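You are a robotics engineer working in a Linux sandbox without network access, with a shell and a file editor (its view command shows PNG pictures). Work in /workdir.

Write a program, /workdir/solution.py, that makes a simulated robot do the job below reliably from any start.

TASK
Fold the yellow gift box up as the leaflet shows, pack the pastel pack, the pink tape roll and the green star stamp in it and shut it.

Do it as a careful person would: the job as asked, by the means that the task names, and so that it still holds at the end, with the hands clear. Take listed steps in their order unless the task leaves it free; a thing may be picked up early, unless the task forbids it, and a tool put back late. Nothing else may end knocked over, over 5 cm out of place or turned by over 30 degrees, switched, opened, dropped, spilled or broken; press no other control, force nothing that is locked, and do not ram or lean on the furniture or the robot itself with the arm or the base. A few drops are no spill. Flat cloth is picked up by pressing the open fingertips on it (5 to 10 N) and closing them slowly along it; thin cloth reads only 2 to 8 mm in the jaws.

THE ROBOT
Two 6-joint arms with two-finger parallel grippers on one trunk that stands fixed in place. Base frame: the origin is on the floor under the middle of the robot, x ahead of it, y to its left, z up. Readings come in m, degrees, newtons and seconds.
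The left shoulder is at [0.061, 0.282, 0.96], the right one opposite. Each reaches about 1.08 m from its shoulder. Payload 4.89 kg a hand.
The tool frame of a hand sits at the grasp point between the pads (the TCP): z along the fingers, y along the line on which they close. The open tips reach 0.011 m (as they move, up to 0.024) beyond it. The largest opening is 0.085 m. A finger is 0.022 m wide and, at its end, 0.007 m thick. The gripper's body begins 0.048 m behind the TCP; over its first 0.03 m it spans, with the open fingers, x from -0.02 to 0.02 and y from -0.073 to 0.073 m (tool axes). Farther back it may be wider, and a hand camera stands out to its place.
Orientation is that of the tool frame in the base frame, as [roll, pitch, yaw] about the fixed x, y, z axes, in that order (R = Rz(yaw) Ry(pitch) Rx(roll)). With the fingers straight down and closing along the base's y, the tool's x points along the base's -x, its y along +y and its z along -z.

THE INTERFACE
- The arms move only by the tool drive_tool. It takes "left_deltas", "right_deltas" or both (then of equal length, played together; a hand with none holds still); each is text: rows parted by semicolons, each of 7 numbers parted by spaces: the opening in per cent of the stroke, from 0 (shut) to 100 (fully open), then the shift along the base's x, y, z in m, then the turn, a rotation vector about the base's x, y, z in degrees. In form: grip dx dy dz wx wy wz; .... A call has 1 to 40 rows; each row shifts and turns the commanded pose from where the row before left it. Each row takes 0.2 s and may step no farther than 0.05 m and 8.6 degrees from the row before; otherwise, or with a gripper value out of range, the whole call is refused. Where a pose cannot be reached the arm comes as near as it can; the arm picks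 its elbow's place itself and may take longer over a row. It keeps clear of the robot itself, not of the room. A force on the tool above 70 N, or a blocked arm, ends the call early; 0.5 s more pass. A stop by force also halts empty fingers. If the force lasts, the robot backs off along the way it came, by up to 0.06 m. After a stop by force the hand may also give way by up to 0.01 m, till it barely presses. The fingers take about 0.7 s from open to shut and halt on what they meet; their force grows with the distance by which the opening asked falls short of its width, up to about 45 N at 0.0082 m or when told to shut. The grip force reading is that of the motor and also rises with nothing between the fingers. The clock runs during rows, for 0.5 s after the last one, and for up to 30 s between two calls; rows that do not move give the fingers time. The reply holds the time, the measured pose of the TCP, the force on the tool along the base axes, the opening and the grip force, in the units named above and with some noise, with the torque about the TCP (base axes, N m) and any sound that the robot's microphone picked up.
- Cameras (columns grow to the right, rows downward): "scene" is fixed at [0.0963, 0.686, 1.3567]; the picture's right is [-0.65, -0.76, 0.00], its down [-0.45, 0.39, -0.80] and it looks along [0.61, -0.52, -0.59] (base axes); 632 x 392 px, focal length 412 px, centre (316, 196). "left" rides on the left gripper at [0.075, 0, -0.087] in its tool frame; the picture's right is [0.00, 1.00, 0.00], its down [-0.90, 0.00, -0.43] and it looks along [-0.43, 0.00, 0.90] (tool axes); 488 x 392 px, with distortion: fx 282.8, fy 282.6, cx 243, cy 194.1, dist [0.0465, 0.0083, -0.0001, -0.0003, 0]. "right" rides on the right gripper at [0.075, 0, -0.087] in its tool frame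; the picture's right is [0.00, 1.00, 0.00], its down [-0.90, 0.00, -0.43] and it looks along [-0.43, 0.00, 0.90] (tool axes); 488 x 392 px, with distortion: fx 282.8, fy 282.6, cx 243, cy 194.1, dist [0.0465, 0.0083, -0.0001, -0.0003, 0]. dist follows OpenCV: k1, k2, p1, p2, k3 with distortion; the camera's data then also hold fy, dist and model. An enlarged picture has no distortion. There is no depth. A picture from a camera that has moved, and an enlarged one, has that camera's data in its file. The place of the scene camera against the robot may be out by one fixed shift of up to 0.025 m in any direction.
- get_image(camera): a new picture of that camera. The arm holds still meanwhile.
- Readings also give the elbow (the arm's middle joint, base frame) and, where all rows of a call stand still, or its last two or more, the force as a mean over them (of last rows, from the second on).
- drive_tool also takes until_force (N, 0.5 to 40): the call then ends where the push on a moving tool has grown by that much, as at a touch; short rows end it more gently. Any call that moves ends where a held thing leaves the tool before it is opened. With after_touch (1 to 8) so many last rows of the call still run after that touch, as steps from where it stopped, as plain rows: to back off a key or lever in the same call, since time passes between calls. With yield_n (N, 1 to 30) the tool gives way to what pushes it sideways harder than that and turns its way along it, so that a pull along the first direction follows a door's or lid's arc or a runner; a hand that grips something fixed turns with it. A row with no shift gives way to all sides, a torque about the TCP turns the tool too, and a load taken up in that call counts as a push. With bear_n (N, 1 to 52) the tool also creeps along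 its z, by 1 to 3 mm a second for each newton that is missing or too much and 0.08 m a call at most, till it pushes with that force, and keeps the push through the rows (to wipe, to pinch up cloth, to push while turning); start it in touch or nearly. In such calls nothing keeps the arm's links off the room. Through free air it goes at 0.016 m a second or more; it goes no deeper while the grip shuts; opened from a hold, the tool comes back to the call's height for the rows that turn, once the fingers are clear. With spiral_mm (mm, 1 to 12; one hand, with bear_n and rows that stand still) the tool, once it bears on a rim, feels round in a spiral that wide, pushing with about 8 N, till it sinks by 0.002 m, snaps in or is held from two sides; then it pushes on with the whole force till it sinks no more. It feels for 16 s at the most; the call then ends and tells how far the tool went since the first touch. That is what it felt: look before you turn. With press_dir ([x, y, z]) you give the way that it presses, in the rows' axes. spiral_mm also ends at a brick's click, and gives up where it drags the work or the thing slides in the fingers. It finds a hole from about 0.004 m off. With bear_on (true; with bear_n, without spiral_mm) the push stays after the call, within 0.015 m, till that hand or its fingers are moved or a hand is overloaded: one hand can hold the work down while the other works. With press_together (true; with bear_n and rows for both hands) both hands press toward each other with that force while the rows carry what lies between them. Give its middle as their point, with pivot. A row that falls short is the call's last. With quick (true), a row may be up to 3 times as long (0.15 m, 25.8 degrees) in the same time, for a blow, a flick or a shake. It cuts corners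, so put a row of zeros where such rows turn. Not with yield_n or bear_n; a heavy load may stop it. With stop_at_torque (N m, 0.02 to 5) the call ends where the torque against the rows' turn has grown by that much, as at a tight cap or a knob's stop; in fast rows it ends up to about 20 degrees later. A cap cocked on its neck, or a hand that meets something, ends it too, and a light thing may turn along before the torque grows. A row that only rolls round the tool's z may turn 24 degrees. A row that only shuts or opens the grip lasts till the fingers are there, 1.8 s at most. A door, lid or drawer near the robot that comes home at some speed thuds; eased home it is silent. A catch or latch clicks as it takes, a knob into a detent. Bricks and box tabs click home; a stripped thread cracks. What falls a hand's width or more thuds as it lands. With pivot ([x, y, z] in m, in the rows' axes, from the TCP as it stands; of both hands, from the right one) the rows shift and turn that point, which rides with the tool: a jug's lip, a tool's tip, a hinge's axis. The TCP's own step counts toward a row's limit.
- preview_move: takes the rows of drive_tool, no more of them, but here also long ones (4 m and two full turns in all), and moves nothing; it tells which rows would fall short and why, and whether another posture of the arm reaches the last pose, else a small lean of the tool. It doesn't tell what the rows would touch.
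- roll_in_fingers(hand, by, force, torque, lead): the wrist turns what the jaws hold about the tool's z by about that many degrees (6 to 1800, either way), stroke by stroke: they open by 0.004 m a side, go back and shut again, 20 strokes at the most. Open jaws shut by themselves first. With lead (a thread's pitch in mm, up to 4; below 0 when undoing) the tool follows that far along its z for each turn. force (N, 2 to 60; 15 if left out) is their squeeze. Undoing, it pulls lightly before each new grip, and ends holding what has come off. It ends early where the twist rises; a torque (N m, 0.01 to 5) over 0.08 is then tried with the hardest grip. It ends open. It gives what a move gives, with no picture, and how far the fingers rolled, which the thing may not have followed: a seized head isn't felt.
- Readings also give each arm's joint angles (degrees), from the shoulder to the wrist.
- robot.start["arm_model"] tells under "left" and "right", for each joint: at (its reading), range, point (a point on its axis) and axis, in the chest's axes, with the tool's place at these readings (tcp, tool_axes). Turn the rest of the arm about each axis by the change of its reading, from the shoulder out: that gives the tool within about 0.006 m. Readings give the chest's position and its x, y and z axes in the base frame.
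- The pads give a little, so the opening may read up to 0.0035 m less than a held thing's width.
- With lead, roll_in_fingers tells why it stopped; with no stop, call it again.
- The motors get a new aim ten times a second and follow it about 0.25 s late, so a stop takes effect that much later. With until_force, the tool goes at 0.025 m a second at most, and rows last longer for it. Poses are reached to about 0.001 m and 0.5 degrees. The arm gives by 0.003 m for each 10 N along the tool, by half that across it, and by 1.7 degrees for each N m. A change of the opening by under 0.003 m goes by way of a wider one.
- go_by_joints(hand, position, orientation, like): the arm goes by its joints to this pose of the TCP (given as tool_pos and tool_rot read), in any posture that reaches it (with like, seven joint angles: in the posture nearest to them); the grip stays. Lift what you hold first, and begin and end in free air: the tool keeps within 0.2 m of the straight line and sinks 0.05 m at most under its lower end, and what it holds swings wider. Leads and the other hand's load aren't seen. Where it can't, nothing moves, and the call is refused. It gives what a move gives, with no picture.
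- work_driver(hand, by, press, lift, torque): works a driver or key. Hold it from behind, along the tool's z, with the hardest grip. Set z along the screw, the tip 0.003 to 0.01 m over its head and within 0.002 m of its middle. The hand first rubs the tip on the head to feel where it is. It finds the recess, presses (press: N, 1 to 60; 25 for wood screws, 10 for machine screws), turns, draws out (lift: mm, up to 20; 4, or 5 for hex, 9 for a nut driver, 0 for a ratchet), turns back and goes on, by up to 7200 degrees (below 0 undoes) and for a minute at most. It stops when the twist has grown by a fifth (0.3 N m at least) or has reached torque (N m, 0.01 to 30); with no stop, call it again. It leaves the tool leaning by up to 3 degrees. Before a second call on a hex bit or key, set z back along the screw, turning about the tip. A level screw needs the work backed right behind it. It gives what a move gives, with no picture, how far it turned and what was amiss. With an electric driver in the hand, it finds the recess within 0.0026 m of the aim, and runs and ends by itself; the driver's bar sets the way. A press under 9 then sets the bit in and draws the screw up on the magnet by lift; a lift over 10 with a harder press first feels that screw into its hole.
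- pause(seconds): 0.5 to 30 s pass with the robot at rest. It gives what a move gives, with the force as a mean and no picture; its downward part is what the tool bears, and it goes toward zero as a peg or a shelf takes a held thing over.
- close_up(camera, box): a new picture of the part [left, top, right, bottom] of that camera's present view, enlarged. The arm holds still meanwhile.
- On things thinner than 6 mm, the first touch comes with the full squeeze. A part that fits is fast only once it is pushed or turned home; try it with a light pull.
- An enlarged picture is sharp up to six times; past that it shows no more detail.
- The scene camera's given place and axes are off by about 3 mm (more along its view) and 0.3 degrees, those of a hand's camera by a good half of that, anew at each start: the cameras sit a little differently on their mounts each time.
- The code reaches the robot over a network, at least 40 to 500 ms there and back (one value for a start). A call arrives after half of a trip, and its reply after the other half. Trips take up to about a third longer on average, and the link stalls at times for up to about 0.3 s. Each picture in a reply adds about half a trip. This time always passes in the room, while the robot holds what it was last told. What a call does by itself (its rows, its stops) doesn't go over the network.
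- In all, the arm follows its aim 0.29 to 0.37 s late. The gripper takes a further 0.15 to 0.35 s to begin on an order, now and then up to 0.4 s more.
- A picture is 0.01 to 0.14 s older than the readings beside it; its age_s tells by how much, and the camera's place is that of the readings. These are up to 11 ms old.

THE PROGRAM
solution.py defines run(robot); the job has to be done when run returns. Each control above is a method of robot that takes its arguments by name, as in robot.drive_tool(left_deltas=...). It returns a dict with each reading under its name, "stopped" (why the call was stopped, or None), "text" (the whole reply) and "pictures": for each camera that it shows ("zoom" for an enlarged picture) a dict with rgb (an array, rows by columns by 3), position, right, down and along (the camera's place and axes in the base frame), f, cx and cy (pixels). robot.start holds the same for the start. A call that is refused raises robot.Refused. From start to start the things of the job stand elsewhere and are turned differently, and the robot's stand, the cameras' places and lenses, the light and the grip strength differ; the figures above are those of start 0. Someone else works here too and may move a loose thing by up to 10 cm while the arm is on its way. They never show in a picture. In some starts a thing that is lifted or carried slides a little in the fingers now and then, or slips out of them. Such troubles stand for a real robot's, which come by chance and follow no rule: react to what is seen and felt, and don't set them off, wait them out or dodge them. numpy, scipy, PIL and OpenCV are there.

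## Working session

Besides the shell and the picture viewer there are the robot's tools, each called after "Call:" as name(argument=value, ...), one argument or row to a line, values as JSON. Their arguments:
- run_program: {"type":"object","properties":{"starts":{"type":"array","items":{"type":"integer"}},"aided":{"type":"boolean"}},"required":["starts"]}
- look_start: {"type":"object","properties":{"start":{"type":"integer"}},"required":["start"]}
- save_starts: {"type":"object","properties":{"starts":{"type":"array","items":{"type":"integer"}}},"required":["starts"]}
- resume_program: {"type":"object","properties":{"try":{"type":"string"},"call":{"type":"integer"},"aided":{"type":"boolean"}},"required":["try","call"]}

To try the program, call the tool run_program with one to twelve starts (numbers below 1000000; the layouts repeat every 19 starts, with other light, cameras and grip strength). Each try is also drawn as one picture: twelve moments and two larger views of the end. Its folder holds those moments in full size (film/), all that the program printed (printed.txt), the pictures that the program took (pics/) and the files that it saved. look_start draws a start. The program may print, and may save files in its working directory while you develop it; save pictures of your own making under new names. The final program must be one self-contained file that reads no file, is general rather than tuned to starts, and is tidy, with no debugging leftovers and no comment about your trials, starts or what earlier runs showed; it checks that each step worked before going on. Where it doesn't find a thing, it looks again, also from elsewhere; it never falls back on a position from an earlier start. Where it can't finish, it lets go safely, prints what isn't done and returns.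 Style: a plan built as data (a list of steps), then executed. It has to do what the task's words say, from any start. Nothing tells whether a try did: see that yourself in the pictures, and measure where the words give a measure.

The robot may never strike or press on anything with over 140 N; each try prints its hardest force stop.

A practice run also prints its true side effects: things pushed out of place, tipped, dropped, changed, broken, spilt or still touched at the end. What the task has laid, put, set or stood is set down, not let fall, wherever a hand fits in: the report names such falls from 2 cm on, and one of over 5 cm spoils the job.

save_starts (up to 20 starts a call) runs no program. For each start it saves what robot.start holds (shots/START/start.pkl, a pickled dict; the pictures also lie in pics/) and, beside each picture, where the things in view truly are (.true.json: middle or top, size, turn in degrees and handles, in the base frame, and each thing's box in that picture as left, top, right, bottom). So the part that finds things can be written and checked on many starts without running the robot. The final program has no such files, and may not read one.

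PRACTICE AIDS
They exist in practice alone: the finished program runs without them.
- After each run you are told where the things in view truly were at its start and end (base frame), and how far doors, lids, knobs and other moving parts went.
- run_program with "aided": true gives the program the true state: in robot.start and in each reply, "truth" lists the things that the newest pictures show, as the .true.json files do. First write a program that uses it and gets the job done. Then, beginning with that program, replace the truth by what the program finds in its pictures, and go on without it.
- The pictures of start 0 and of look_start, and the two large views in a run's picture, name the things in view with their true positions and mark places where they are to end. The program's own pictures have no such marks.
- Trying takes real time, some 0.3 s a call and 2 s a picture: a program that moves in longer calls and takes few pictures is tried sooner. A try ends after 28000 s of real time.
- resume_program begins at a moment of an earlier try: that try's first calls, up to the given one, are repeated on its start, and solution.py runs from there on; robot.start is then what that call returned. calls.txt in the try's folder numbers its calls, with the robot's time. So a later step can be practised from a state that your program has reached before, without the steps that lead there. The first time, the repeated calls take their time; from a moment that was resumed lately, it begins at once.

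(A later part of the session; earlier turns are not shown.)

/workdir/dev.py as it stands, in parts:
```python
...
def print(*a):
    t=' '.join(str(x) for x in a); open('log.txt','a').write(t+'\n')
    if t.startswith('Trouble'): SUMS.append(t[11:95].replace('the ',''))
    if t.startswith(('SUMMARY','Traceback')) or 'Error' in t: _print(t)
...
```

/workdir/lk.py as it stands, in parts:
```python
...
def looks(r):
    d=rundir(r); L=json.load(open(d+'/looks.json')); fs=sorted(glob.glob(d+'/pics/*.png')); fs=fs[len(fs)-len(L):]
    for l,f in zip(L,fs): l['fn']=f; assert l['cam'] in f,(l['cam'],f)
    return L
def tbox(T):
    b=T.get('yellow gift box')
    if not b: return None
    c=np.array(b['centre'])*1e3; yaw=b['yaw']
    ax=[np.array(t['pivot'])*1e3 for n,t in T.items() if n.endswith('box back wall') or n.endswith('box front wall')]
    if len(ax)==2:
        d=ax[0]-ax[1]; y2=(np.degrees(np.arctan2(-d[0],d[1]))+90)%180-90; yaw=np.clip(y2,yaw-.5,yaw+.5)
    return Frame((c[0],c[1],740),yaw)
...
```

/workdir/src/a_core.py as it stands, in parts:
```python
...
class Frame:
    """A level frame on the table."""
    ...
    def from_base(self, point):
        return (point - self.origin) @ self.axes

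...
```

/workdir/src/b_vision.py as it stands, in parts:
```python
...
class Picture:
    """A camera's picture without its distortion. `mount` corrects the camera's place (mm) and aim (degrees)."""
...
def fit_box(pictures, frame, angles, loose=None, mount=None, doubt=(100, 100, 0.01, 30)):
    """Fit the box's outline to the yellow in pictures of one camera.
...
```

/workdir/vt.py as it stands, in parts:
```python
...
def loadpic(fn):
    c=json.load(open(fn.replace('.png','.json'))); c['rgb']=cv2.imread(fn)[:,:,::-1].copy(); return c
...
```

```bash
cd /workdir && cat src/e_pack.py dev.py last.sh lk.py
```

```text
# ---------------------------------------------------------------- packing

WALL_HEIGHT = 54
TRAY_FLOOR = 6
REACH = 915  # of upright fingers from the shoulder; each degree that the wrist leans homeward adds about 3.3 mm

# Places of the right fingertips (x, y, height over the table) from which its camera sees the things.
SURVEY = [(700, -200, 260), (760, -20, 220), (760, -380, 220), (560, -120, 220)]
Grasp = namedtuple("Grasp", "point rot lean width gap")


def clearance(points, frame, size):
    """How far points stay outside a block that stands on a frame's origin."""
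    beyond = abs(frame.from_base(points) - UP * size[2] / 2) - vec(*size) / 2
    return np.min(np.linalg.norm(np.maximum(beyond, 0), axis=1) + np.minimum(beyond.max(1), 0))


def hand_points(way):
    """Points on the outside of the open fingers and their links."""
    tip = tip_depth(way.gap)
    return way.pos + np.array([(x * half, y * (way.gap / 2 + thick), tip - back) for x in (-1, 0, 1) for y in (-1, 1)
                               for half, thick, back in ((11, 0, 0), (11, 7, 0), (11, 13, 10), (11, 13, 22), (15, 20, 36),
                                                         (19, 30, 50))]) @ way.rot.T


def in_box(job, point):
    return np.all(abs(job.box.from_base(point)[:2]) < (101, 96))


def obstacles(job, thing):
    """The blocks that the hand has to keep off when it takes a thing."""
    blocks = [(seen.frame, seen.size) for other, seen in job.things.items() if other != thing.name]
    part = lambda u, v, size: (Frame(job.box.to_base((u, v, 0)), job.box.yaw), (*size, WALL_HEIGHT))
    if in_box(job, job.things[thing.name].frame.origin):
        return blocks + [part(150 * side, 0, (100, 300)) for side in (-1, 1)] + [part(0, -138, (300, 100))] + [
            part(93 * side, 142, (100, 100)) for side in (-1, 1)]
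    return blocks + [part(0, 0, (206, 196))]


def choose_grasp(job, thing):
    """The way to take a thing that leaves the fingers most room and is within reach."""
    seen = job.things[thing.name]
    home = (SHOULDERS["right"] - seen.frame.origin) * (1, 1, 0)
    length, width, height = seen.size
    if thing.round and height < width:
        choices = [(yaw, width) for yaw in range(0, 360, 15)]
    else:
        choices = [(0, width), (180, width)] + [(yaw, length) for yaw in (90, 270) if length < 60 and not thing.round]
    graded = []
    for yaw, across in choices:
        toward = turn(UP, seen.frame.yaw + yaw) @ U
        facing, short = toward @ unit(home), np.linalg.norm(home) - REACH
        lean = np.clip(short / (3.3 * max(facing, 0.01)), 22, 35) if facing > 0.3 else 22
        for spare in (18, 10):
            grasp = Grasp(seen.frame.origin, aim(leaning(toward, lean), toward), lean, across, across + spare)
            points = hand_points(grasp_way(grasp, grasp.point, grasp.gap))
            room = min(clearance(points, *block) for block in obstacles(job, thing))
            graded.append((min(room, 6) + 3 * facing + spare / 4 - across / 20 - 50 * (facing < -0.5)
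                           - max(0, short - 3.3 * lean * facing) / 3, grasp))
    return max(graded, key=lambda choice: choice[0])[1]


def grasp_way(grasp, point, gap, rot=None, step=45):
    """The waypoint with the pads' middles beside a thing on `point`, and their lower corners at its level."""
    rot = grasp.rot if rot is None else rot
    return Way(point + UP * PAD_HALF_WIDTH * sin(grasp.lean) - rot[:, 2] * tip_depth(gap)
               + rot[:, 2] * (1, 1, 0) * 5, rot, gap, step)


def see_things(job, wanted):
    """Note the things that the right camera sees now; tells whether the wanted one is among them."""
    picture, found = job.picture("right"), False
    for thing in THINGS:
        seen = sight(picture, thing, job.box.origin[2] + TRAY_FLOOR - 1)
        if seen and in_box(job, seen.frame.origin):
            seen = sight(picture, thing, job.box.origin[2] + CARD)
        if seen:
            job.things[thing.name] = seen
            found = found or thing is wanted
    return found


def find_thing(job, thing):
    level = job.box.origin[2]
    places = [Way(vec(x, y, level + z + 24), UPRIGHT, STROKE) for x, y, z in SURVEY]
    places += [job.box.way(point, aim(-UP, camera_side), STROKE) for point, camera_side in (((-20, -60, 170), -V), ((-40, 20, 170), -U))]
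    if thing.name in job.things:
        near = job.things[thing.name].frame.origin
        places.sort(key=lambda place: np.linalg.norm((place.pos - near)[:2]))
    for place in places:
        job.move(right=[job.rise("right"), place])
        if see_things(job, thing):
            return
    raise Trouble(f"the {thing.name} is not to be seen")


def pick(job, thing):
    """Take a thing, with the fingers feeling for what it lies on."""
    for _ in range(4):
        grasp = choose_grasp(job, thing)
        job.move(right=[job.rise("right"), grasp_way(grasp, grasp.point + UP * 90 - grasp.rot[:, 2] * (30, 30, 0), STROKE)])
        if not see_things(job, thing):
            find_thing(job, thing)
        elif np.linalg.norm(job.things[thing.name].frame.origin - grasp.point) < 25:
            break
    grasp, height = choose_grasp(job, thing), job.things[thing.name].size[2]
    at = lambda z, gap, step=45: grasp_way(grasp, grasp.point + UP * z, gap, step=step)
    job.move(right=[at(75, grasp.gap)] * 2 + [at(max(height + 8, 60 * in_box(job, grasp.point)), grasp.gap, 25)])
    touched = job.move({"until_force": 4}, right=[at(-10, grasp.gap, 5)])
    floor = (job.arms.pose("right")[0] - at(0, grasp.gap).pos)[2]
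    require(touched and floor < 8, f"the fingers did not get down beside the {thing.name}")
    job.move(right=[at(floor + 1.5, grasp.width)._replace(gap=None)] * 2)
    job.move(right=[job.arms.shifted("right", gap=0)])
    require(abs(job.arms.opening("right") - grasp.width) < 7, f"the fingers missed the {thing.name}")
    return grasp


def set_down(job, grasp, point, rot):
    """Lower what the right hand holds till it rests, and let go; tells how far above `point` that was."""
    goal = grasp_way(grasp, point, grasp.width, rot, 5)._replace(gap=0)
    for force in (4, 14):  # The harder push levels a thing that has tipped in the fingers.
        job.move({"until_force": force}, right=[goal._replace(pos=goal.pos - UP * 8)])
        above = (job.arms.pose("right")[0] - goal.pos)[2]
        if above < 6:
            break
    job.move(right=[job.arms.shifted("right", gap=grasp.width + 11)] * 2)
    job.move(right=[job.rise("right", 80)._replace(step=20)])
    return above


def is_packed(job, thing):
    """Whether the thing was last seen on the box's floor, clear of where the wings and the tuck flap come down."""
    seen = job.things[thing.name]
    corners = job.box.from_base(seen.frame.to_base(dict(resting_shapes(thing))[seen.size]))
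    return np.all(corners.min(0)[:2] > (-88, -80)) and np.all(corners.max(0) < (88, 88, 48))


def pack(job, thing, spot):
    """Carry a thing over the front wall and set it down on a spot of the box's floor."""
    def carry(*stops):
        ways = [grasp_way(grasp, vec(*point[:2], job.box.origin[2] + z), grasp.width, rot, 25)._replace(gap=0)
                for point, z, rot in stops]
        lost = job.move({"carrying": True}, right=ways)
        require(not lost and job.arms.opening("right") > grasp.width - 10, f"the {thing.name} slipped out of the fingers")

    job.look(views=ASIDE)
    find_thing(job, thing)
    grasp, over = pick(job, thing), WALL_HEIGHT + 14
    square = lambda: job.box.axes @ aim(leaning(-U, grasp.lean), -U)
    if in_box(job, grasp.point):
        carry((grasp.point, over, None))
    else:
        before = job.box.to_base((-20, -200, 0))
        carry((grasp.point, 40, None), (before, 40, square()))
        job.look(views=ASIDE)
        carry((before, over, square()))
    floor = job.box.to_base((*spot, CARD))
    carry((floor, over, square()))
    set_down(job, grasp, floor, square())
    job.things[thing.name] = Sighting(Frame(floor, job.box.yaw), job.things[thing.name].size, 0)
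    find_thing(job, thing)
    job.look(views=ASIDE)
    require(is_packed(job, thing), f"the {thing.name} does not lie well in the box")


import time, json, pickle, base64
np.set_printoptions(precision=1, suppress=True, linewidth=170)
_print=print; SUMS=[]
def print(*a):
    t=' '.join(str(x) for x in a); open('log.txt','a').write(t+'\n')
    if t.startswith('Trouble'): SUMS.append(t[11:95].replace('the ',''))
    if t.startswith(('SUMMARY','Traceback')) or 'Error' in t: _print(t)
def sq(*a): return ' '.join(' '.join(str(x) for x in a).split()).replace('[ ','[').replace(' ]',']').replace('. ',' ').replace('.]',']')
class Spy:
    def __init__(s, robot): s.r=robot; s.start=robot.start; s.Refused=robot.Refused; s.job=None; s.n=0; s.t0=time.time(); s.T={}; s.log=[]; s.t=0
    def __getattr__(s, name):
        def call(**kw):
            r=getattr(s.r,name)(**kw); s.n+=1; s.t=r.get('t',s.t)
            if name=='get_image':
                s.T={t['name']:t for t in r.get('truth') or []}; j=s.job
                s.log.append(dict(n=s.n,cam=kw['camera'],T=s.T,angles=dict(j.angles),box=j.box and [*j.box.origin,j.box.yaw],mount=list(j.mounts.get(kw['camera'],np.zeros(6))),step=s.step))
                json.dump(s.log,open('looks.json','w'),default=float)
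            if name=='drive_tool' and s.job.box is not None:
                big=any(np.linalg.norm(r[h+'_contact_force'])>2.5 for h in HANDS if h+'_deltas' in kw)
                a=s.job.arms; a.reading=r; b=s.job.box; out=' #%d t%.0f'%(s.n,r['t'])
                for h in HANDS:
                    if h+'_deltas' in kw or np.linalg.norm(a.force(h))>60:
                        out+=' %s%s F%s w%.1f'%(h[0],b.from_base(a.tip(h)),np.round(a.force(h)@b.axes),a.opening(h))
                extra=[l[:200] if 'as much as was asked' not in l else 'TOUCH' for l in r['text'].split('\n') if not l.startswith(('left_','right_','t:','chest','left joints','right joints','stops so far'))]
                for h in HANDS:
                    if h+'_deltas' in kw and not big and not r['stopped']:
                        d=np.linalg.norm(a.pose(h)[0]-a.command[h].pos); w=np.linalg.norm(rotvec(a.pose(h)[1]@a.command[h].rot.T))
                        if d>9 or w>2: extra.append('LAG %s %.1f %.1f'%(h[0],d,w))
                if big or extra or 'until_force' in kw or (a.opening('left')>a.command['left'].gap+1.5 and 'left_deltas' in kw) or (a.opening('right')>a.command['right'].gap+1.5 and 'right_deltas' in kw): print(sq(out,*extra))
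            return r
        return call
SEEN={}
TN=lambda n:n[16:].replace('left','near').replace('right','far').replace('lid wing','wing').replace('lid front flap','tuck flap')
SHORT=lambda n:''.join(w[0] for w in n.split())+('g' if 'wing' in n else '')
def truth_box(T):
    b=T.get('yellow gift box')
    if not b: return None
    c=np.array(b['centre'])*1e3; yaw=b['yaw']
    ax=[np.array(t['pivot'])*1e3 for n,t in T.items() if n.endswith('box back wall') or n.endswith('box front wall')]
    if len(ax)==2:
        d=ax[0]-ax[1]; y2=(np.degrees(np.arctan2(-d[0],d[1]))+90)%180-90; yaw=np.clip(y2,yaw-.5,yaw+.5)
    return Frame((c[0],c[1],740),yaw)
def report(job,say,creases=()):
    T=job.robot.T; f=truth_box(T)
    print(sq('  >',say,'#%d'%job.robot.n,'' if f is None else 'err%s %+.1f'%(f.from_base(job.box.origin),job.box.yaw-f.yaw),*['%s~%.0f'%(SHORT(n),job.angles[n]) for n in creases],'|',
        ' '.join('%s=%.0f'%(SHORT(TN(n)),t['now']) for n,t in sorted(T.items()) if 'now' in t and (TN(n) in creases or abs(t['now']-SEEN.get(n,0))>1.5) and not SEEN.update({n:t['now']}))))
def instrument():
    global fit_box,see_things
    _look,_cal,_fit,_see=Job.look,Job.calibrate,fit_box,see_things; F=[]
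    def fit(*a,**k): F.append(_fit(*a,**k)); return F[-1]
    def look(job,hand='left',creases=(),views=None):
        F.clear(); b=job.box
        try: _look(job,hand,creases,views)
        finally: report(job,'look %s moved%.1f '%(hand[0],apart(b,job.box))+' '.join(dict.fromkeys('%d/%.2f'%(f.matched,f.share) for f in F)),creases)
    def cal(job,h,*a): _cal(job,h,*a); report(job,'cal %s %s %.2f'%(job.mounts[h][:3],np.round(job.mounts[h][3:],2).tolist(),F[-1].share))
    def see(job,w):
        old=dict(job.things); r=_see(job,w); T=job.robot.T; out=[]
        for n,s in job.things.items():
            if s is not old.get(n):
                t=T.get(n); out.append('%s %.2f%s'%(n.split()[-1],s.score,'' if s.size in [t.size for t in THINGS] else ' SIDE')+(sq('',np.round(s.frame.origin[:2]-np.array(t['centre'][:2])*1e3),'%+.0f'%((s.frame.yaw-t['yaw'])%180-90)*('tape' not in n)) if t else sq('',np.round(s.frame.origin[:2]))))
        print('  > see #%d'%job.robot.n,r,'; '.join(out)); return r
    Job.look,Job.calibrate,fit_box,see_things=look,cal,fit,see
def drystubs(robot):
    global require,see_things
    T={t['name']:t for t in robot.start['truth']}
    class Big:
        def __matmul__(s,o): return 99
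        def __lt__(s,o): return False
        def __getitem__(s,o): return 99
    def look(job,hand='left',creases=(),views=None): job.go_to_view(hand,*(views or VIEWS[hand])[0])
    def cal(job,h,views,d):
        for v in views: job.go_to_view(h,*v)
        if h=='left': job.box=truth_box(T)
    def see(job,w):
        for t in THINGS:
            if t.name not in job.things and t.name in T: job.things[t.name]=Sighting(Frame((*(np.array(T[t.name]['centre'][:2])*1e3),745),T[t.name]['yaw']+90),t.size,1)
        return True
    require=lambda *a:None; see_things=see; Job.felt=lambda *a:Big(); Job.firm=lambda *a:None; Job.look=look; Job.calibrate=cal
    def fb(job): job.box=truth_box(T); job.move(**{h:[job.arms.shifted(h,gap=0)] for h in HANDS})
    PLAN[0]=PLAN[0]._replace(action=fb)
def state(job):
    fr=lambda v:v and [list(map(float,v.origin)),v.yaw]
    return dict(cmd={h:[np.round(c.pos,2).tolist(),np.round(rotvec(c.rot),3).tolist(),round(float(c.gap),1)] for h,c in job.arms.command.items()},
        box=fr(job.box),first=fr(job.first_place),angles={k:float(v) for k,v in job.angles.items()},mount=job.mounts['left'].tolist(),mountr=job.mounts['right'].tolist(),clicks=job.arms.clicks,
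        holding={h:[k for k,v in globals().items() if v is o and k.endswith('HOLD')][0] for h,o in job.holding.items()},things={k:[fr(s.frame),s.size] for k,s in job.things.items()})
def devrun(robot,first,last,st=None,n0=0,retry=True):
    dry=getattr(robot,'is_dry',0) is True
    if dry: drystubs(robot); spy=robot; robot.n=0
    else: spy=Spy(robot); spy.n=n0; instrument()
    job=Job(spy); spy.job=job
    if st:
        for h,(p,r,g) in st['cmd'].items(): job.arms.command[h]=Way(np.array(p),Rotation.from_rotvec(np.radians(r)).as_matrix(),g)
        job.box=Frame(*st['box']); job.first_place=st['first'] and Frame(*st['first']); job.angles=st['angles']; job.mounts={'left':np.array(st['mount']),'right':np.array(st.get('mountr',[0.]*6))}; job.arms.clicks=st.get('clicks',0)
        job.holding={h:globals()[k] for h,k in st['holding'].items()}; job.things={k:Sighting(Frame(*f),tuple(s),1) for k,(f,s) in st['things'].items()}
    S={}; i=first; tr=Counter()
    while i<min(last+1,len(PLAN)):
        step=PLAN[i]; spy.step=i; S.setdefault(i,dict(n=spy.n,**state(job)))
        if dry: robot.stage='%d %s'%(i,step.name.replace('the ','')[:16])
        else: print('== %d %s #%d t%.0f'%(i,step.name,spy.n,spy.t)); json.dump(S,open('states.json','w'))
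        if not retry: job.let_go=lambda:None
        try: ok=carry_out(job,step)
        except Exception:
            import traceback; print(traceback.format_exc()[-700:]); break
        if ok: i+=1; continue
        tr[i]+=1
        if not retry or tr[i]==min(TRIES,3+(15<i<19)*2): SUMS.append('GAVE UP'); break
        i-=step.back
    else: S[i]=dict(n=spy.n,**state(job))
    if not dry:
        json.dump(S,open('states.json','w'))
        if i==len(PLAN): spy.pause(seconds=20); spy.get_image(camera='scene'); report(job,'end',('lid','back wall'))
        print('SUMMARY t%.0f rt%.0f'%(spy.t,time.time()-spy.t0),SUMS)
#!/bin/bash
# last.sh run[:start] first-last [regex]
r=${1%%:*}; st=${1#*:}; [ "$st" = "$1" ] && st='*'
d=$(ls -d /workdir/runs/$(printf %03d $r)_start$st | tail -1); a=${2%-*}; b=${2#*-}
awk -v a=$a -v b=$b '/^== /{s=$2} s>=a&&s<=b' $d/log.txt | cut -c1-170 | grep -E "${3:-.}"
"""helpers over logged looks: looks(run) -> list of dict(n,cam,T,angles,box,mount,step,fn)"""
from vt import *
import os
TN=lambda n:n[16:].replace('left','near').replace('right','far').replace('lid wing','wing').replace('lid front flap','tuck flap').replace('lid flap','tuck flap')
def rundir(r):
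    r=str(r); a,*b=r.split(':'); return glob.glob('/workdir/runs/%03d_start%s'%(int(a),b[0] if b else '*'))[0]
def looks(r):
    d=rundir(r); L=json.load(open(d+'/looks.json')); fs=sorted(glob.glob(d+'/pics/*.png')); fs=fs[len(fs)-len(L):]
    for l,f in zip(L,fs): l['fn']=f; assert l['cam'] in f,(l['cam'],f)
    return L
def tbox(T):
    b=T.get('yellow gift box')
    if not b: return None
    c=np.array(b['centre'])*1e3; yaw=b['yaw']
    ax=[np.array(t['pivot'])*1e3 for n,t in T.items() if n.endswith('box back wall') or n.endswith('box front wall')]
    if len(ax)==2:
        d=ax[0]-ax[1]; y2=(np.degrees(np.arctan2(-d[0],d[1]))+90)%180-90; yaw=np.clip(y2,yaw-.5,yaw+.5)
    return Frame((c[0],c[1],740),yaw)
def tangles(l): return {**l['angles'],**{TN(n):t['now'] for n,t in l['T'].items() if 'now' in t and n.startswith('yellow gift')}}
def pic(l): return Picture(loadpic(l['fn']),np.array(l['mount']))
def show(specs,out='tmp/m.png',cols=3,k=1,true=True):
    ims=[]
    for r,n in specs:
        l=min(looks(r),key=lambda l:abs(l['n']-n)); f=tbox(l['T'])
        im=draw(pic(l),f,tangles(l),k) if f and true else cv2.resize(pic(l).rgb[:,:,::-1],None,fx=k,fy=k)
        cv2.putText(im,'%s #%d'%(r,l['n']),(4,14),0,.5,(255,255,255),1); ims.append(im)
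    while len(ims)%cols: ims.append(ims[0]*0)
    cv2.imwrite(out,np.vstack([np.hstack(ims[i:i+cols]) for i in range(0,len(ims),cols)]))
```

```bash
cd /workdir && ./last.sh 49:62 0-4; echo; ./last.sh 49:70 0-4; cat runs/049_start62/printed.txt | head -30; sed -n 1,30p runs/049_start62/calls.txt | cut -c1-200
```

```text
== 0 find the blank #0 t0
== 1 measure the blank #2 t3
> look l moved1.3 130/0.96 #5 err[0.5 -0.3 -4.5] +0.0 |
#6 t16 r[16.7 -40.1 7.8] F[4 2 37] w0.1
> cal [-0 0.9 -4.1] [-0.16, -0.06, 0.03] 0.99 #11 err[-0 -0.2 -0.1] -0.0 |
== 2 raise the near side #11 t26
#12 t28 r[17.2 -40.2 3.5] F[6 3 37] w0.1
#13 t34 l[-163.8 24.9 0.1] F[0 -1 1] w0.0 stopped in row 26 (left hand): the force on the tool passed its limit at 70 N (the readings are from after the stop); the comman
Trouble in 'raise the near side': stopped in row 26 (left hand): the force on the tool passed its limit at 70 N (the readings are from after the stop); the commanded pose
#17 t42 r[18 -40.2 5.1] F[0 0 3] w0.1
> look l moved0.3 84/0.68 115/0.91 115/0.92 #21 err[0.1 0 -0.1] -0.0 ns~46 | ns=0
== 2 raise the near side #21 t50
> look l moved0.1 114/0.90 #23 err[0.1 0 -0.1] -0.0 |
#24 t58 r[17.9 -39.5 3.4] F[7 5 31] w0.1
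#25 t59 r[17.8 -39.6 3.4] F[4 3 39] w0.1
#26 t66 l[-163 24.1 0.1] F[-21 1 14] w0.0
#27 t68 l[-153 24.6 29.9] F[-19 1 8] w0.0
#29 t76 l[-77 67.6 23.8] F[-17 3 18] w0.0
> look l moved2.8 135/0.97 #33 err[-0.1 -1.1 -0.1] +0.1 ns~91 | nbe=-31 nfe=-31 ns=91
== 3 draw the box near #33 t91
> look l moved4.1 135/0.97 #35 err[-0.1 -0.8 -0.1] -0.1 |
#37 t100 l[-98.6 29.7 18] F[0 0 -0] w2.9
#38 t103 l[-145.1 71.5 20.8] F[-0 0 -0] w2.9
> look l moved1.9 132/0.96 #42 err[0.4 -1.1 -0.1] +0.3 | ns=89
> cal [-3.5 -0.3 -0.7] [-0.06, 0.08, -0.06] 0.83 #46 err[0.4 -1.1 -0.1] +0.3 |
== 4 raise the far side #46 t118
> look l moved0.2 133/0.98 #48 err[0.5 -1 -0.1] +0.3 |
#49 t125 r[-16.9 -41.2 3.5] F[-9 2 34] w0.1
#50 t127 r[-16.9 -41.2 3.4] F[-7 2 38] w0.1
#51 t134 l[163.4 -0.1 0] F[15 -1 1] w0.0
#52 t136 l[153.1 0.1 31.7] F[12 -1 3] w0.0
#54 t144 l[79.8 68.3 25.6] F[12 -0 15] w0.0
> look l moved0.4 135/0.96 #58 err[-0.6 -1.1 -0.1] +0.1 fs~91 | fbe=-29 ffe=-29 fs=90

== 0 find the blank #0 t0
== 1 measure the blank #2 t2
> look l moved2.7 120/0.92 #5 err[1.5 0.5 -2.8] +0.1 |
#6 t15 r[14.5 -39 6.4] F[5 1 33] w0.1
#7 t16 r[14.6 -39 3.4] F[4 1 39] w0.1
> cal [-0.9 2.1 -3.4] [-0.01, -0.01, 0.04] 0.94 #12 err[0.8 0.1 0.1] +0.1 |
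== 2 raise the near side #12 t25
#13 t32 l[-164 25.8 -2.2] F[-15 -2 5] w0.0
#14 t34 l[-152.2 25.9 31.3] F[-13 2 4] w0.0
#16 t42 l[-78 69.3 25.8] F[-11 -0 16] w0.0
> look l moved0.9 132/0.97 #20 err[1.2 0 0.1] +0.1 ns~88 | nbe=-23 nfe=-23 ns=88
== 3 draw the box near #20 t56
> look l moved3.3 134/0.98 #22 err[0.6 0.2 0.1] +0.1 |
#24 t65 l[-103 30.2 21.9] F[1 -0 -0] w2.9
#25 t67 l[-145.1 73.5 22.7] F[1 0 -1] w2.9
> look l moved2.0 130/0.97 #29 err[0.8 0.4 0.1] +0.1 |
Trouble in 'draw the box near': the views of the box do not agree
== 3 draw the box near #39 t90
> look l moved0.6 132/0.98 #42 err[1 0 0.1] +0.2 |
#44 t98 l[-102 30.1 21.6] F[-0 -0 0] w2.9
#45 t100 l[-101.2 29.3 22.9] F[-0 -1 0] w2.9
> look l moved0.5 131/0.96 #49 err[0.9 0 0.1] +0.1 |
> cal [1.1 2.3 -2.4] [-0.12, -0.03, -0.12] 0.72 #53 err[0.9 0 0.1] +0.1 |
== 4 raise the far side #53 t113
> look l moved0.2 132/0.97 #55 err[1 -0 0.1] +0.2 |
#56 t120 r[-16.8 -42.7 3.3] F[-5 1 27] w0.1
#57 t121 r[-16.8 -42.7 3.3] F[-10 -2 39] w0.1
#58 t128 l[162.8 0.7 0.8] F[19 -1 -0] w0.0
#59 t130 l[150.1 0.7 34.7] F[12 0 4] w0.0
#61 t139 l[78.4 68.2 27.2] F[9 -0 13] w0.0
> look l moved2.8 118/0.85 118/0.84 121/0.86 120/0.85 #65 err[0.8 1.1 0.1] +0.3 fs~89 | fbe=-16 ffe=-16 fs=87
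SUMMARY t710 rt1149 ["'raise near side': stopped in row 26 (left hand): force on tool passed i"]
1 0.2 s get_image
2 2.8 s drive_tool
3 6.7 s drive_tool
4 11.7 s drive_tool
5 12.1 s get_image
6 16.1 s drive_tool
7 16.4 s get_image
8 21.3 s drive_tool
9 21.7 s get_image
10 25.7 s drive_tool
11 26.1 s get_image
12 28.1 s drive_tool
13 34.2 s drive_tool
14 36.0 s drive_tool
15 38.8 s drive_tool
16 40.7 s drive_tool
17 42.5 s drive_tool
18 44.6 s drive_tool
19 46.8 s drive_tool
20 50.5 s drive_tool
21 50.9 s get_image
22 53.0 s drive_tool
23 53.5 s get_image
24 57.5 s drive_tool
25 59.2 s drive_tool
26 65.8 s drive_tool
27 68.5 s drive_tool
28 70.3 s drive_tool
29 76.5 s drive_tool
30 83.4 s pause
```

```bash
cd /workdir && ls runs/049_start62 runs/049_start62/film; grep -h "^#.* l\[-16[0-9]" runs/04[5-9]_*/log.txt | awk '$2 ~ /t[0-9][0-9]$/' | cut -c1-90 | head -50; grep -l "stopped in row" runs/*/log.txt | xargs grep -H "stopped in row" | grep -v Trouble | cut -c1-200
```

```text
runs/049_start62:
calls.txt
film
film.png
log.txt
looks.json
pics
printed.txt
solution.py
states.json

runs/049_start62/film:
00_0s.png
01_41s.png
02_66s.png
03_113s.png
04_181s.png
05_259s.png
06_327s.png
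07_424s.png
08_476s.png
09_599s.png
10_667s.png
11_711s.png
#13 t31 l[-164 24 -0.1] F[-23 1 13] w0.0
#13 t29 l[-165.5 25.5 -0.2] F[-1 -1 3] w0.0 stopped in row 23 (left hand): the force on th
#14 t30 l[-165.5 25.5 -0.2] F[-1 -1 3] w0.0
#26 t55 l[-163.9 24.4 0] F[-17 0 8] w0.0
#13 t30 l[-164.5 24.2 0.1] F[-25 3 10] w0.1
#13 t28 l[-162.9 24.4 0.1] F[-19 -0 13] w0.0
#13 t33 l[-164 24.3 0] F[-24 1 12] w0.0
#13 t30 l[-164.1 24.4 0.1] F[-19 0 10] w0.0
#14 t31 l[-162.5 24 0.2] F[-20 1 10] w0.0
#13 t30 l[-163.7 24.5 0.1] F[-22 0 11] w0.3
#13 t31 l[-164.6 24.9 -0.2] F[-24 2 14] w0.1
#14 t33 l[-162.2 24 0.2] F[-14 -0 10] w0.1
#26 t68 l[-162.6 121.6 20.2] F[0 -1 0] w2.8
#13 t29 l[-163.3 25.1 0.2] F[-18 1 8] w0.0
#13 t29 l[-163.4 23.8 -0.1] F[-18 2 9] w0.0
#14 t30 l[-162.2 24.6 -0.2] F[-16 2 13] w0.1
#14 t32 l[-162.3 24.8 -2.1] F[-15 -1 2] w0.1
#14 t33 l[-162.2 25.2 -0.1] F[-18 -0 13] w0.0
#14 t30 l[-164 25.4 -2.6] F[-20 0 3] w0.0
#13 t32 l[-162.4 26.3 -0.3] F[-17 -1 7] w0.2
#14 t32 l[-163.4 25.7 -2.4] F[-17 2 3] w0.0
#13 t32 l[-162.7 24.2 0.2] F[-16 -0 12] w0.0
#14 t30 l[-163.7 25.3 0.3] F[-22 3 14] w0.0
#13 t30 l[-163.6 25.8 -0.1] F[-18 2 11] w0.0
#14 t32 l[-163.2 24.9 0.1] F[-15 -0 9] w0.0
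#13 t34 l[-162.2 26.9 0.1] F[-15 1 10] w0.1
#14 t33 l[-162.9 25.4 0.2] F[-18 0 11] w0.1
#14 t31 l[-163 25 -0.2] F[-21 -0 11] w0.1
#13 t34 l[-163.8 24.9 0.1] F[0 -1 1] w0.0 stopped in row 26 (left hand): the force on the 
#26 t66 l[-163 24.1 0.1] F[-21 1 14] w0.0
#14 t32 l[-163.7 25.3 0] F[-21 3 12] w0.0
#26 t67 l[-164.4 123.5 21.2] F[-0 0 -1] w2.9
#13 t32 l[-164 25.8 -2.2] F[-15 -2 5] w0.0
runs/045_start12/log.txt:#13 t29 l[-165.5 25.5 -0.2] F[-1 -1 3] w0.0 stopped in row 23 (left hand): the force on the tool passed its limit at 70 N (the readings are from after the stop); the commanded
runs/045_start12/log.txt:TROUBLE stopped in row 23 (left hand): the force on the tool passed its limit at 70 N (the readings are from after the stop); the commanded pose is now the measured one
runs/045_start12/log.txt:#149 t387 r[-1 -85.4 71.7] F[-0 -0 1] w0.1 stopped in row 8 (right hand): the held thing left the tool; the commanded pose is now the measured one
runs/045_start12/log.txt:SUMMARY t401 rt541 ['2:stopped in row 23 (left hand): the force on the tool passed ', '10:the inner wall did not come down', '10:the tabs did not click home', '10:the tabs did
runs/045_start3/log.txt:#88 t253 r[14.2 -80.6 63.8] F[1 -2 3] w43.2 stopped in row 13 (right hand): the held thing left the tool; the commanded pose is now the measured one
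runs/045_start3/log.txt:#116 t317 r[11.1 -88.9 62.8] F[-0 -1 1] w49.6 stopped in row 9 (right hand): the held thing left the tool; the commanded pose is now the measured one
runs/045_start8/log.txt:#88 t241 r[10.6 -70.8 49.8] F[-2 0 5] w37.6 stopped in row 25 (right hand): the held thing left the tool; the commanded pose is now the measured one
runs/045_start8/log.txt:#90 t244 r[11.4 -70 49.6] F[-2 1 7] w35.4 stopped in row 3 (right hand): the held thing left the tool; the commanded pose is now the measured one
runs/045_start8/log.txt:#92 t247 r[12 -69.7 50.1] F[-3 0 8] w33.5 stopped in row 3 (right hand): the held thing left the tool; the commanded pose is now the measured one
runs/045_start8/log.txt:#94 t250 r[13 -68.9 49.3] F[-4 1 7] w33.5 stopped in row 1 (right hand): the held thing left the tool; the commanded pose is now the measured one
runs/045_start8/log.txt:#96 t256 r[10.4 -76 21.2] F[-1 3 2] w10.2 stopped in row 15 (right hand): the held thing left the tool; the commanded pose is now the measured one
runs/046_start7/log.txt:#96 t274 r[10.7 -78.9 29.6] F[-1 1 2] w40.1 stopped in row 25 (right hand): the held thing left the tool; the commanded pose is now the measured one
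runs/046_start7/log.txt:#98 t279 r[10.8 -82.5 16.1] F[-2 0 3] w32.8 stopped in row 4 (right hand): the held thing left the tool; the commanded pose is now the measured one
runs/046_start8/log.txt:#111 t292 l[-3 60.3 4.3] F[-1 0 6] w0.0 stopped in row 14 (left hand): the force on the tool passed its limit at 76 N (the readings are from after the stop); the commanded pose
runs/046_start8/log.txt:SUMMARY t738 rt1354 ["'roll inner wall over': a hand fell short of its pose", "'raise front wall': stopped in row 14 (left hand): force on tool passed ", "'shut lid': tuck flap
runs/046_start9/log.txt:#110 t289 l[-1.5 59.5 4.4] F[-0 1 6] w0.0 stopped in row 13 (left hand): the force on the tool passed its limit at 81 N (the readings are from after the stop); the commanded po
runs/046_start9/log.txt:SUMMARY t709 rt1263 ["'roll inner wall over': a hand fell short of its pose", "'raise front wall': stopped in row 13 (left hand): force on tool passed ", "'fold far wing in': f
runs/047_start49/log.txt:#92 t279 r[10.5 -76.5 27.4] F[-0 1 1] w37.2 stopped in row 25 (right hand): the held thing left the tool; the commanded pose is now the measured one
runs/047_start49/log.txt:#94 t282 r[11 -79.8 25.4] F[-0 -1 3] w33.4 stopped in row 3 (right hand): the held thing left the tool; the commanded pose is now the measured one
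runs/047_start52/log.txt:#172 t493 r[35.3 -297 39.2] F[1 -1 -1] w0.0 stopped in row 7 (right hand): the held thing left the tool; the commanded pose is now the measured one
runs/049_start57/log.txt:#96 t278 r[9.9 -81 18.2] F[0 -2 2] w33.3 stopped in row 28 (right hand): the held thing left the tool; the commanded pose is now the measured one
runs/049_start62/log.txt:#13 t34 l[-163.8 24.9 0.1] F[0 -1 1] w0.0 stopped in row 26 (left hand): the force on the tool passed its limit at 70 N (the readings are from after the stop); the commanded p
runs/049_start62/log.txt:SUMMARY t710 rt1149 ["'raise near side': stopped in row 26 (left hand): force on tool passed i"]
runs/049_start70/log.txt:#113 t306 r[10 -78.9 44.2] F[-1 -0 3] w56.2 stopped in row 20 (right hand): the held thing left the tool; the commanded pose is now the measured one
```

```bash
cd /workdir && for s in 53 54 56 57 59 62 64 70; do ./last.sh 49:$s 9-9 'r\[.* -21[0-9]' | head -2; done; for s in 53 54 56 57 59 62 64 70; do ./last.sh 49:$s 4-4 'l\[16' | head -2; done; python3 - <<'E'
import json
for s in (53,54,56,57,59,62,64,70):
    print(s, [l for l in open(f'runs/049_start{s}/log.txt') if '> cal' in l])
E
```

```text
#82 t224 r[1.7 -212.2 -0.1] F[1 -8 3] w0.0
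#83 t225 r[1.3 -211.8 0] F[1 -13 4] w0.0
#83 t230 r[-1.1 -215.4 0.6] F[-1 -10 1] w0.0
#84 t231 r[-0.3 -214 0.4] F[-1 -14 1] w0.0
#82 t247 r[-0.9 -214.4 -0.1] F[-1 -10 6] w0.0
#83 t249 r[-0.7 -214 -0.1] F[-2 -13 6] w0.0
#84 t235 r[-0.4 -213.6 0.3] F[-1 -10 1] w0.1
#85 t236 r[-0.2 -212.7 0.1] F[-1 -13 2] w0.1
#83 t222 r[0.1 -213.7 -0.5] F[-1 -11 3] w0.2
#84 t223 r[0.2 -212.6 -0.1] F[-0 -12 3] w0.2
#94 t279 r[1.3 -213 -0] F[-3 -13 8] w0.1
#83 t229 r[-3.8 -213.5 -0.3] F[-1 -11 2] w0.2
#84 t230 r[-3.3 -212.8 -0.2] F[-1 -13 4] w0.2
#101 t265 r[-1.2 -213.4 -0.2] F[-1 -10 7] w0.1
#102 t267 r[-1.1 -213.1 -0.2] F[-3 -13 8] w0.1
#39 t92 l[162.1 1 0.2] F[16 -1 1] w0.0
#39 t95 l[163.2 1.3 1] F[22 1 1] w0.1
#38 t101 l[164.6 1.9 1.2] F[21 -0 0] w0.0
#40 t98 l[163.1 0.5 1.3] F[22 -0 -0] w0.0
#40 t91 l[162.7 -1 0.8] F[19 -2 0] w0.1
#51 t134 l[163.4 -0.1 0] F[15 -1 1] w0.0
#40 t95 l[162.8 0.9 0.1] F[17 -2 1] w0.0
#58 t128 l[162.8 0.7 0.8] F[19 -1 -0] w0.0
53 ['> cal [1.3 0.5 -1.2] [0.09, 0.18, 0.06] 0.92 #12 err[0.4 0.3 -0] +0.1 |\n', '> cal [-2.9 2.1 -1.1] [-0.27, 0.05, -0.04] 0.76 #33 err[1.1 0 -0] +0.3 |\n']
54 ['> cal [0.4 0.3 0.4] [-0.08, 0.14, 0.15] 0.97 #13 err[0.1 1.7 0.1] -0.1 |\n', '> cal [2.2 0.9 -1.4] [0.03, -0.02, -0.05] 0.80 #34 err[-0.1 0.4 0.1] -0.2 |\n']
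56 ['> cal [-0.5 -0.3 -0.9] [-0.04, -0.01, 0.07] 0.97 #12 err[-1.8 -1.3 -0.1] -0.2 |\n', '> cal [0.8 -1.3 -3.1] [0.02, 0.1, 0.0] 0.77 #33 err[-1.5 -1.6 -0.1] -0.2 |\n']
57 ['> cal [-0.9 1.4 -1] [-0.01, -0.01, 0.16] 0.94 #13 err[-0.1 -0.9 -0.2] -0.2 |\n', '> cal [0 1 2.4] [-0.1, 0.09, 0.21] 0.77 #34 err[-0.3 -2.2 -0.2] +0.0 |\n']
59 ['> cal [0.1 1.4 1.9] [-0.05, -0.02, 0.01] 0.98 #13 err[-0.7 2.1 0.1] +0.0 |\n', '> cal [-0.3 1.8 -0.3] [0.04, -0.07, -0.17] 0.81 #34 err[0.9 1.3 0.1] +0.2 |\n']
62 ['> cal [-0 0.9 -4.1] [-0.16, -0.06, 0.03] 0.99 #11 err[-0 -0.2 -0.1] -0.0 |\n', '> cal [-3.5 -0.3 -0.7] [-0.06, 0.08, -0.06] 0.83 #46 err[0.4 -1.1 -0.1] +0.3 |\n']
64 ['> cal [-1.6 0.4 3.2] [0.07, 0.05, 0.05] 0.96 #13 err[0.7 -0.3 0.1] -0.2 |\n', '> cal [-0.8 -0 -1] [-0.11, 0.1, 0.34] 0.80 #34 err[0.2 -0.3 0.1] -0.2 |\n']
70 ['> cal [-0.9 2.1 -3.4] [-0.01, -0.01, 0.04] 0.94 #12 err[0.8 0.1 0.1] +0.1 |\n', '> cal [1.1 2.3 -2.4] [-0.12, -0.03, -0.12] 0.72 #53 err[0.9 0 0.1] +0.1 |\n']
```

```bash
cd /workdir && cat ev.py; cat vt.py | head -40; ls runs | tail -30
```

```text
"""ev.py runs... : refit all logged looks offline"""
from lk import *
import sys,collections
from multiprocessing import Pool
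def job(a):
    r,l=a; f=tbox(l['T'])
    if f is None or not l['box'] or l['cam']=='scene': return None
    p=pic(l); b=Frame(l['box'][:3],l['box'][3]); out=[]
    for lock in (3,0.4):
        locked=('front wall','near side','far side','wall top','inner wall') if l['angles']['inner wall'] else ()
        ang=dict(l['angles'])
        if locked and lock<1: ang.update({'front wall':89.5,'near side':90,'far side':89.5})
        loose={n:(lock if n in locked else 3) for n,a in ang.items() if a}
        ft=fit_box([p],b,ang,loose); out+=[*f.from_base(ft.frame.origin)[:2],ft.frame.yaw-f.yaw,ft.share]
    return (l['step'],l['cam']),out,r,l['n']
if __name__=='__main__':
    R=[d[5:8]+':'+d.split('start')[1] for a in sys.argv[1:] for d in sorted(glob.glob('runs/%s*'%a))]
    res=[x for x in Pool(8).map(job,[(r,l) for r in R for l in looks(r) if l['step']>=10 and not (16<=l['step']<=18 and l['cam']=='right')]) if x]
    G=collections.defaultdict(list)
    for k,o,r,n in res: G[k].append(o)
    np.set_printoptions(precision=2,suppress=True,linewidth=200)
    for k in sorted(G):
        A=np.array(G[k]); A=A[A[:,3]>.6]; print(k,len(G[k]),len(A),'mean',A.mean(0),'sd',A.std(0)[[0,1,4,5]],'minshare %.2f'%A[:,7].min())
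import glob,json,time,pickle
exec(''.join(open(f).read() for f in sorted(glob.glob('/workdir/src/[abc]_*.py'))))
np.set_printoptions(precision=1,suppress=True,linewidth=200)
def loadpic(fn):
    c=json.load(open(fn.replace('.png','.json'))); c['rgb']=cv2.imread(fn)[:,:,::-1].copy(); return c
def truth(n):
    return {t['name']:t for c in ('scene','left','right') for t in json.load(open(f'/workdir/shots/{n}/pics/000_{c}.true.json'))['things']}
def tframe(n):
    T=truth(n); b=T['yellow gift box']
    P=np.array([(np.array(T['yellow gift box '+k]['pivot'])[:2]*1e3) for k in ('front wall','lid','back wall','inner wall','wall top') if 'yellow gift box '+k in T])
    d=np.linalg.svd(P-P.mean(0))[2][0]; y=(np.degrees(np.arctan2(-d[0],d[1]))+90)%180-90
    return Frame((b['centre'][0]*1e3,b['centre'][1]*1e3,740),np.clip(y,b['yaw']-.5,b['yaw']+.5))
def draw(p,fr,ang,k=2):
    im=cv2.resize(p.rgb[:,:,::-1],None,fx=k,fy=k,interpolation=cv2.INTER_CUBIC)
    for part in folded(ang).values():
        px=(p.project(fr.to_base(part))+.5)*k-.5
        cv2.polylines(im,[cv2.convexHull(np.round(np.clip(px,-9999,9999)*8).astype(np.int32))],True,(255,0,0),1,cv2.LINE_AA,3)
    r=trace_rim(p,fr,ang,4)
    for q in r.pixel: cv2.circle(im,tuple(np.round(((q+.5)*k-.5)*8).astype(int)),12,(0,0,255),-1,cv2.LINE_AA,3)
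    return im
044_start0
045_start1
045_start12
045_start3
045_start8
046_start1
046_start12
046_start16
046_start17
046_start3
046_start7
046_start8
046_start9
047_start40
047_start42
047_start44
047_start48
047_start49
047_start51
047_start52
047_start53
048_start53
049_start53
049_start54
049_start56
049_start57
049_start59
049_start62
049_start64
049_start70
```

```bash
cd /workdir && cat > ev2.py <<'E'
from lk import *
import sys
from multiprocessing import Pool
def job(r):
    L=looks(r); C=[l for l in L if l['step']==3 and l['cam']=='right'][-2:]
    if len(C)<2: return None
    b=Frame(C[0]['box'][:3],C[0]['box'][3]); ang=C[0]['angles']; out=[]
    for lo in (0,3,8):
        P=[Picture(loadpic(l['fn'])) for l in C]
        loose={n:(lo if 'ear' in n else min(lo,3)) for n,a in ang.items() if a} if lo else None
        ft=fit_box(P,b,ang,loose,mount=np.zeros(6),doubt=(.01,.01,.01,.003))
        E=[]
        for l in L:
            if l['cam']=='right' and 8<=l['step']<=10 and tbox(l['T']):
                f=tbox(l['T']); a=dict(l['angles']); g=fit_box([Picture(loadpic(l['fn']),ft.mount)],Frame(l['box'][:3],l['box'][3]),a,{n:3 for n,x in a.items() if x})
                if g.share>.65: E.append(f.from_base(g.frame.origin)[:2])
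        E=np.array(E); out+= [ft.share,*np.sqrt((E**2).mean(0))]
    return r,np.array(out)
if __name__=='__main__':
    R=[d[5:8]+':'+d.split('start')[1] for a in sys.argv[1:] for d in sorted(glob.glob('runs/%s*'%a))]
    res=[x for x in Pool(8).map(job,R) if x]
    np.set_printoptions(precision=2,suppress=True,linewidth=200)
    for r,o in res: print(r,o)
    print(np.mean([o for r,o in res],0))
E
python3 ev2.py 047 049
```

```text
047:40 [0.84 0.61 1.8  0.83 0.64 1.61 0.82 0.64 1.58]
047:42 [0.8  1.31 1.3  0.81 1.28 1.31 0.81 1.27 1.33]
047:44 [0.81 0.2  0.93 0.85 0.19 0.99 0.85 0.2  1.  ]
047:48 [0.77 0.47 0.65 0.81 0.51 0.82 0.83 0.52 0.88]
047:49 [0.82 0.88 1.23 0.82 0.88 1.23 0.83 0.88 1.22]
047:51 [0.77 0.36 2.25 0.8  0.39 2.12 0.8  0.39 2.  ]
047:52 [0.75 0.46 0.76 0.76 0.49 0.75 0.77 0.49 0.71]
047:53 [0.73 0.95 2.35 0.77 0.83 2.28 0.75 0.72 2.06]
049:53 [0.76 1.08 2.86 0.75 0.92 2.39 0.75 0.91 2.22]
049:54 [0.8  0.61 0.93 0.82 0.49 0.69 0.82 0.47 0.68]
049:56 [0.77 1.31 1.23 0.77 1.33 1.2  0.77 1.31 1.17]
049:57 [0.77 0.48 1.21 0.77 0.49 1.17 0.77 0.47 1.08]
049:59 [0.81 0.51 1.09 0.82 0.5  1.06 0.81 0.5  1.06]
049:62 [0.83 0.56 1.94 0.82 0.37 1.38 0.81 0.35 1.37]
049:64 [0.8  0.73 1.38 0.81 0.71 1.3  0.8  0.73 1.25]
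049:70 [0.72 0.32 1.4  0.75 0.3  1.48 0.77 0.27 1.53]
[0.78 0.68 1.46 0.8  0.65 1.36 0.8  0.63 1.32]
```

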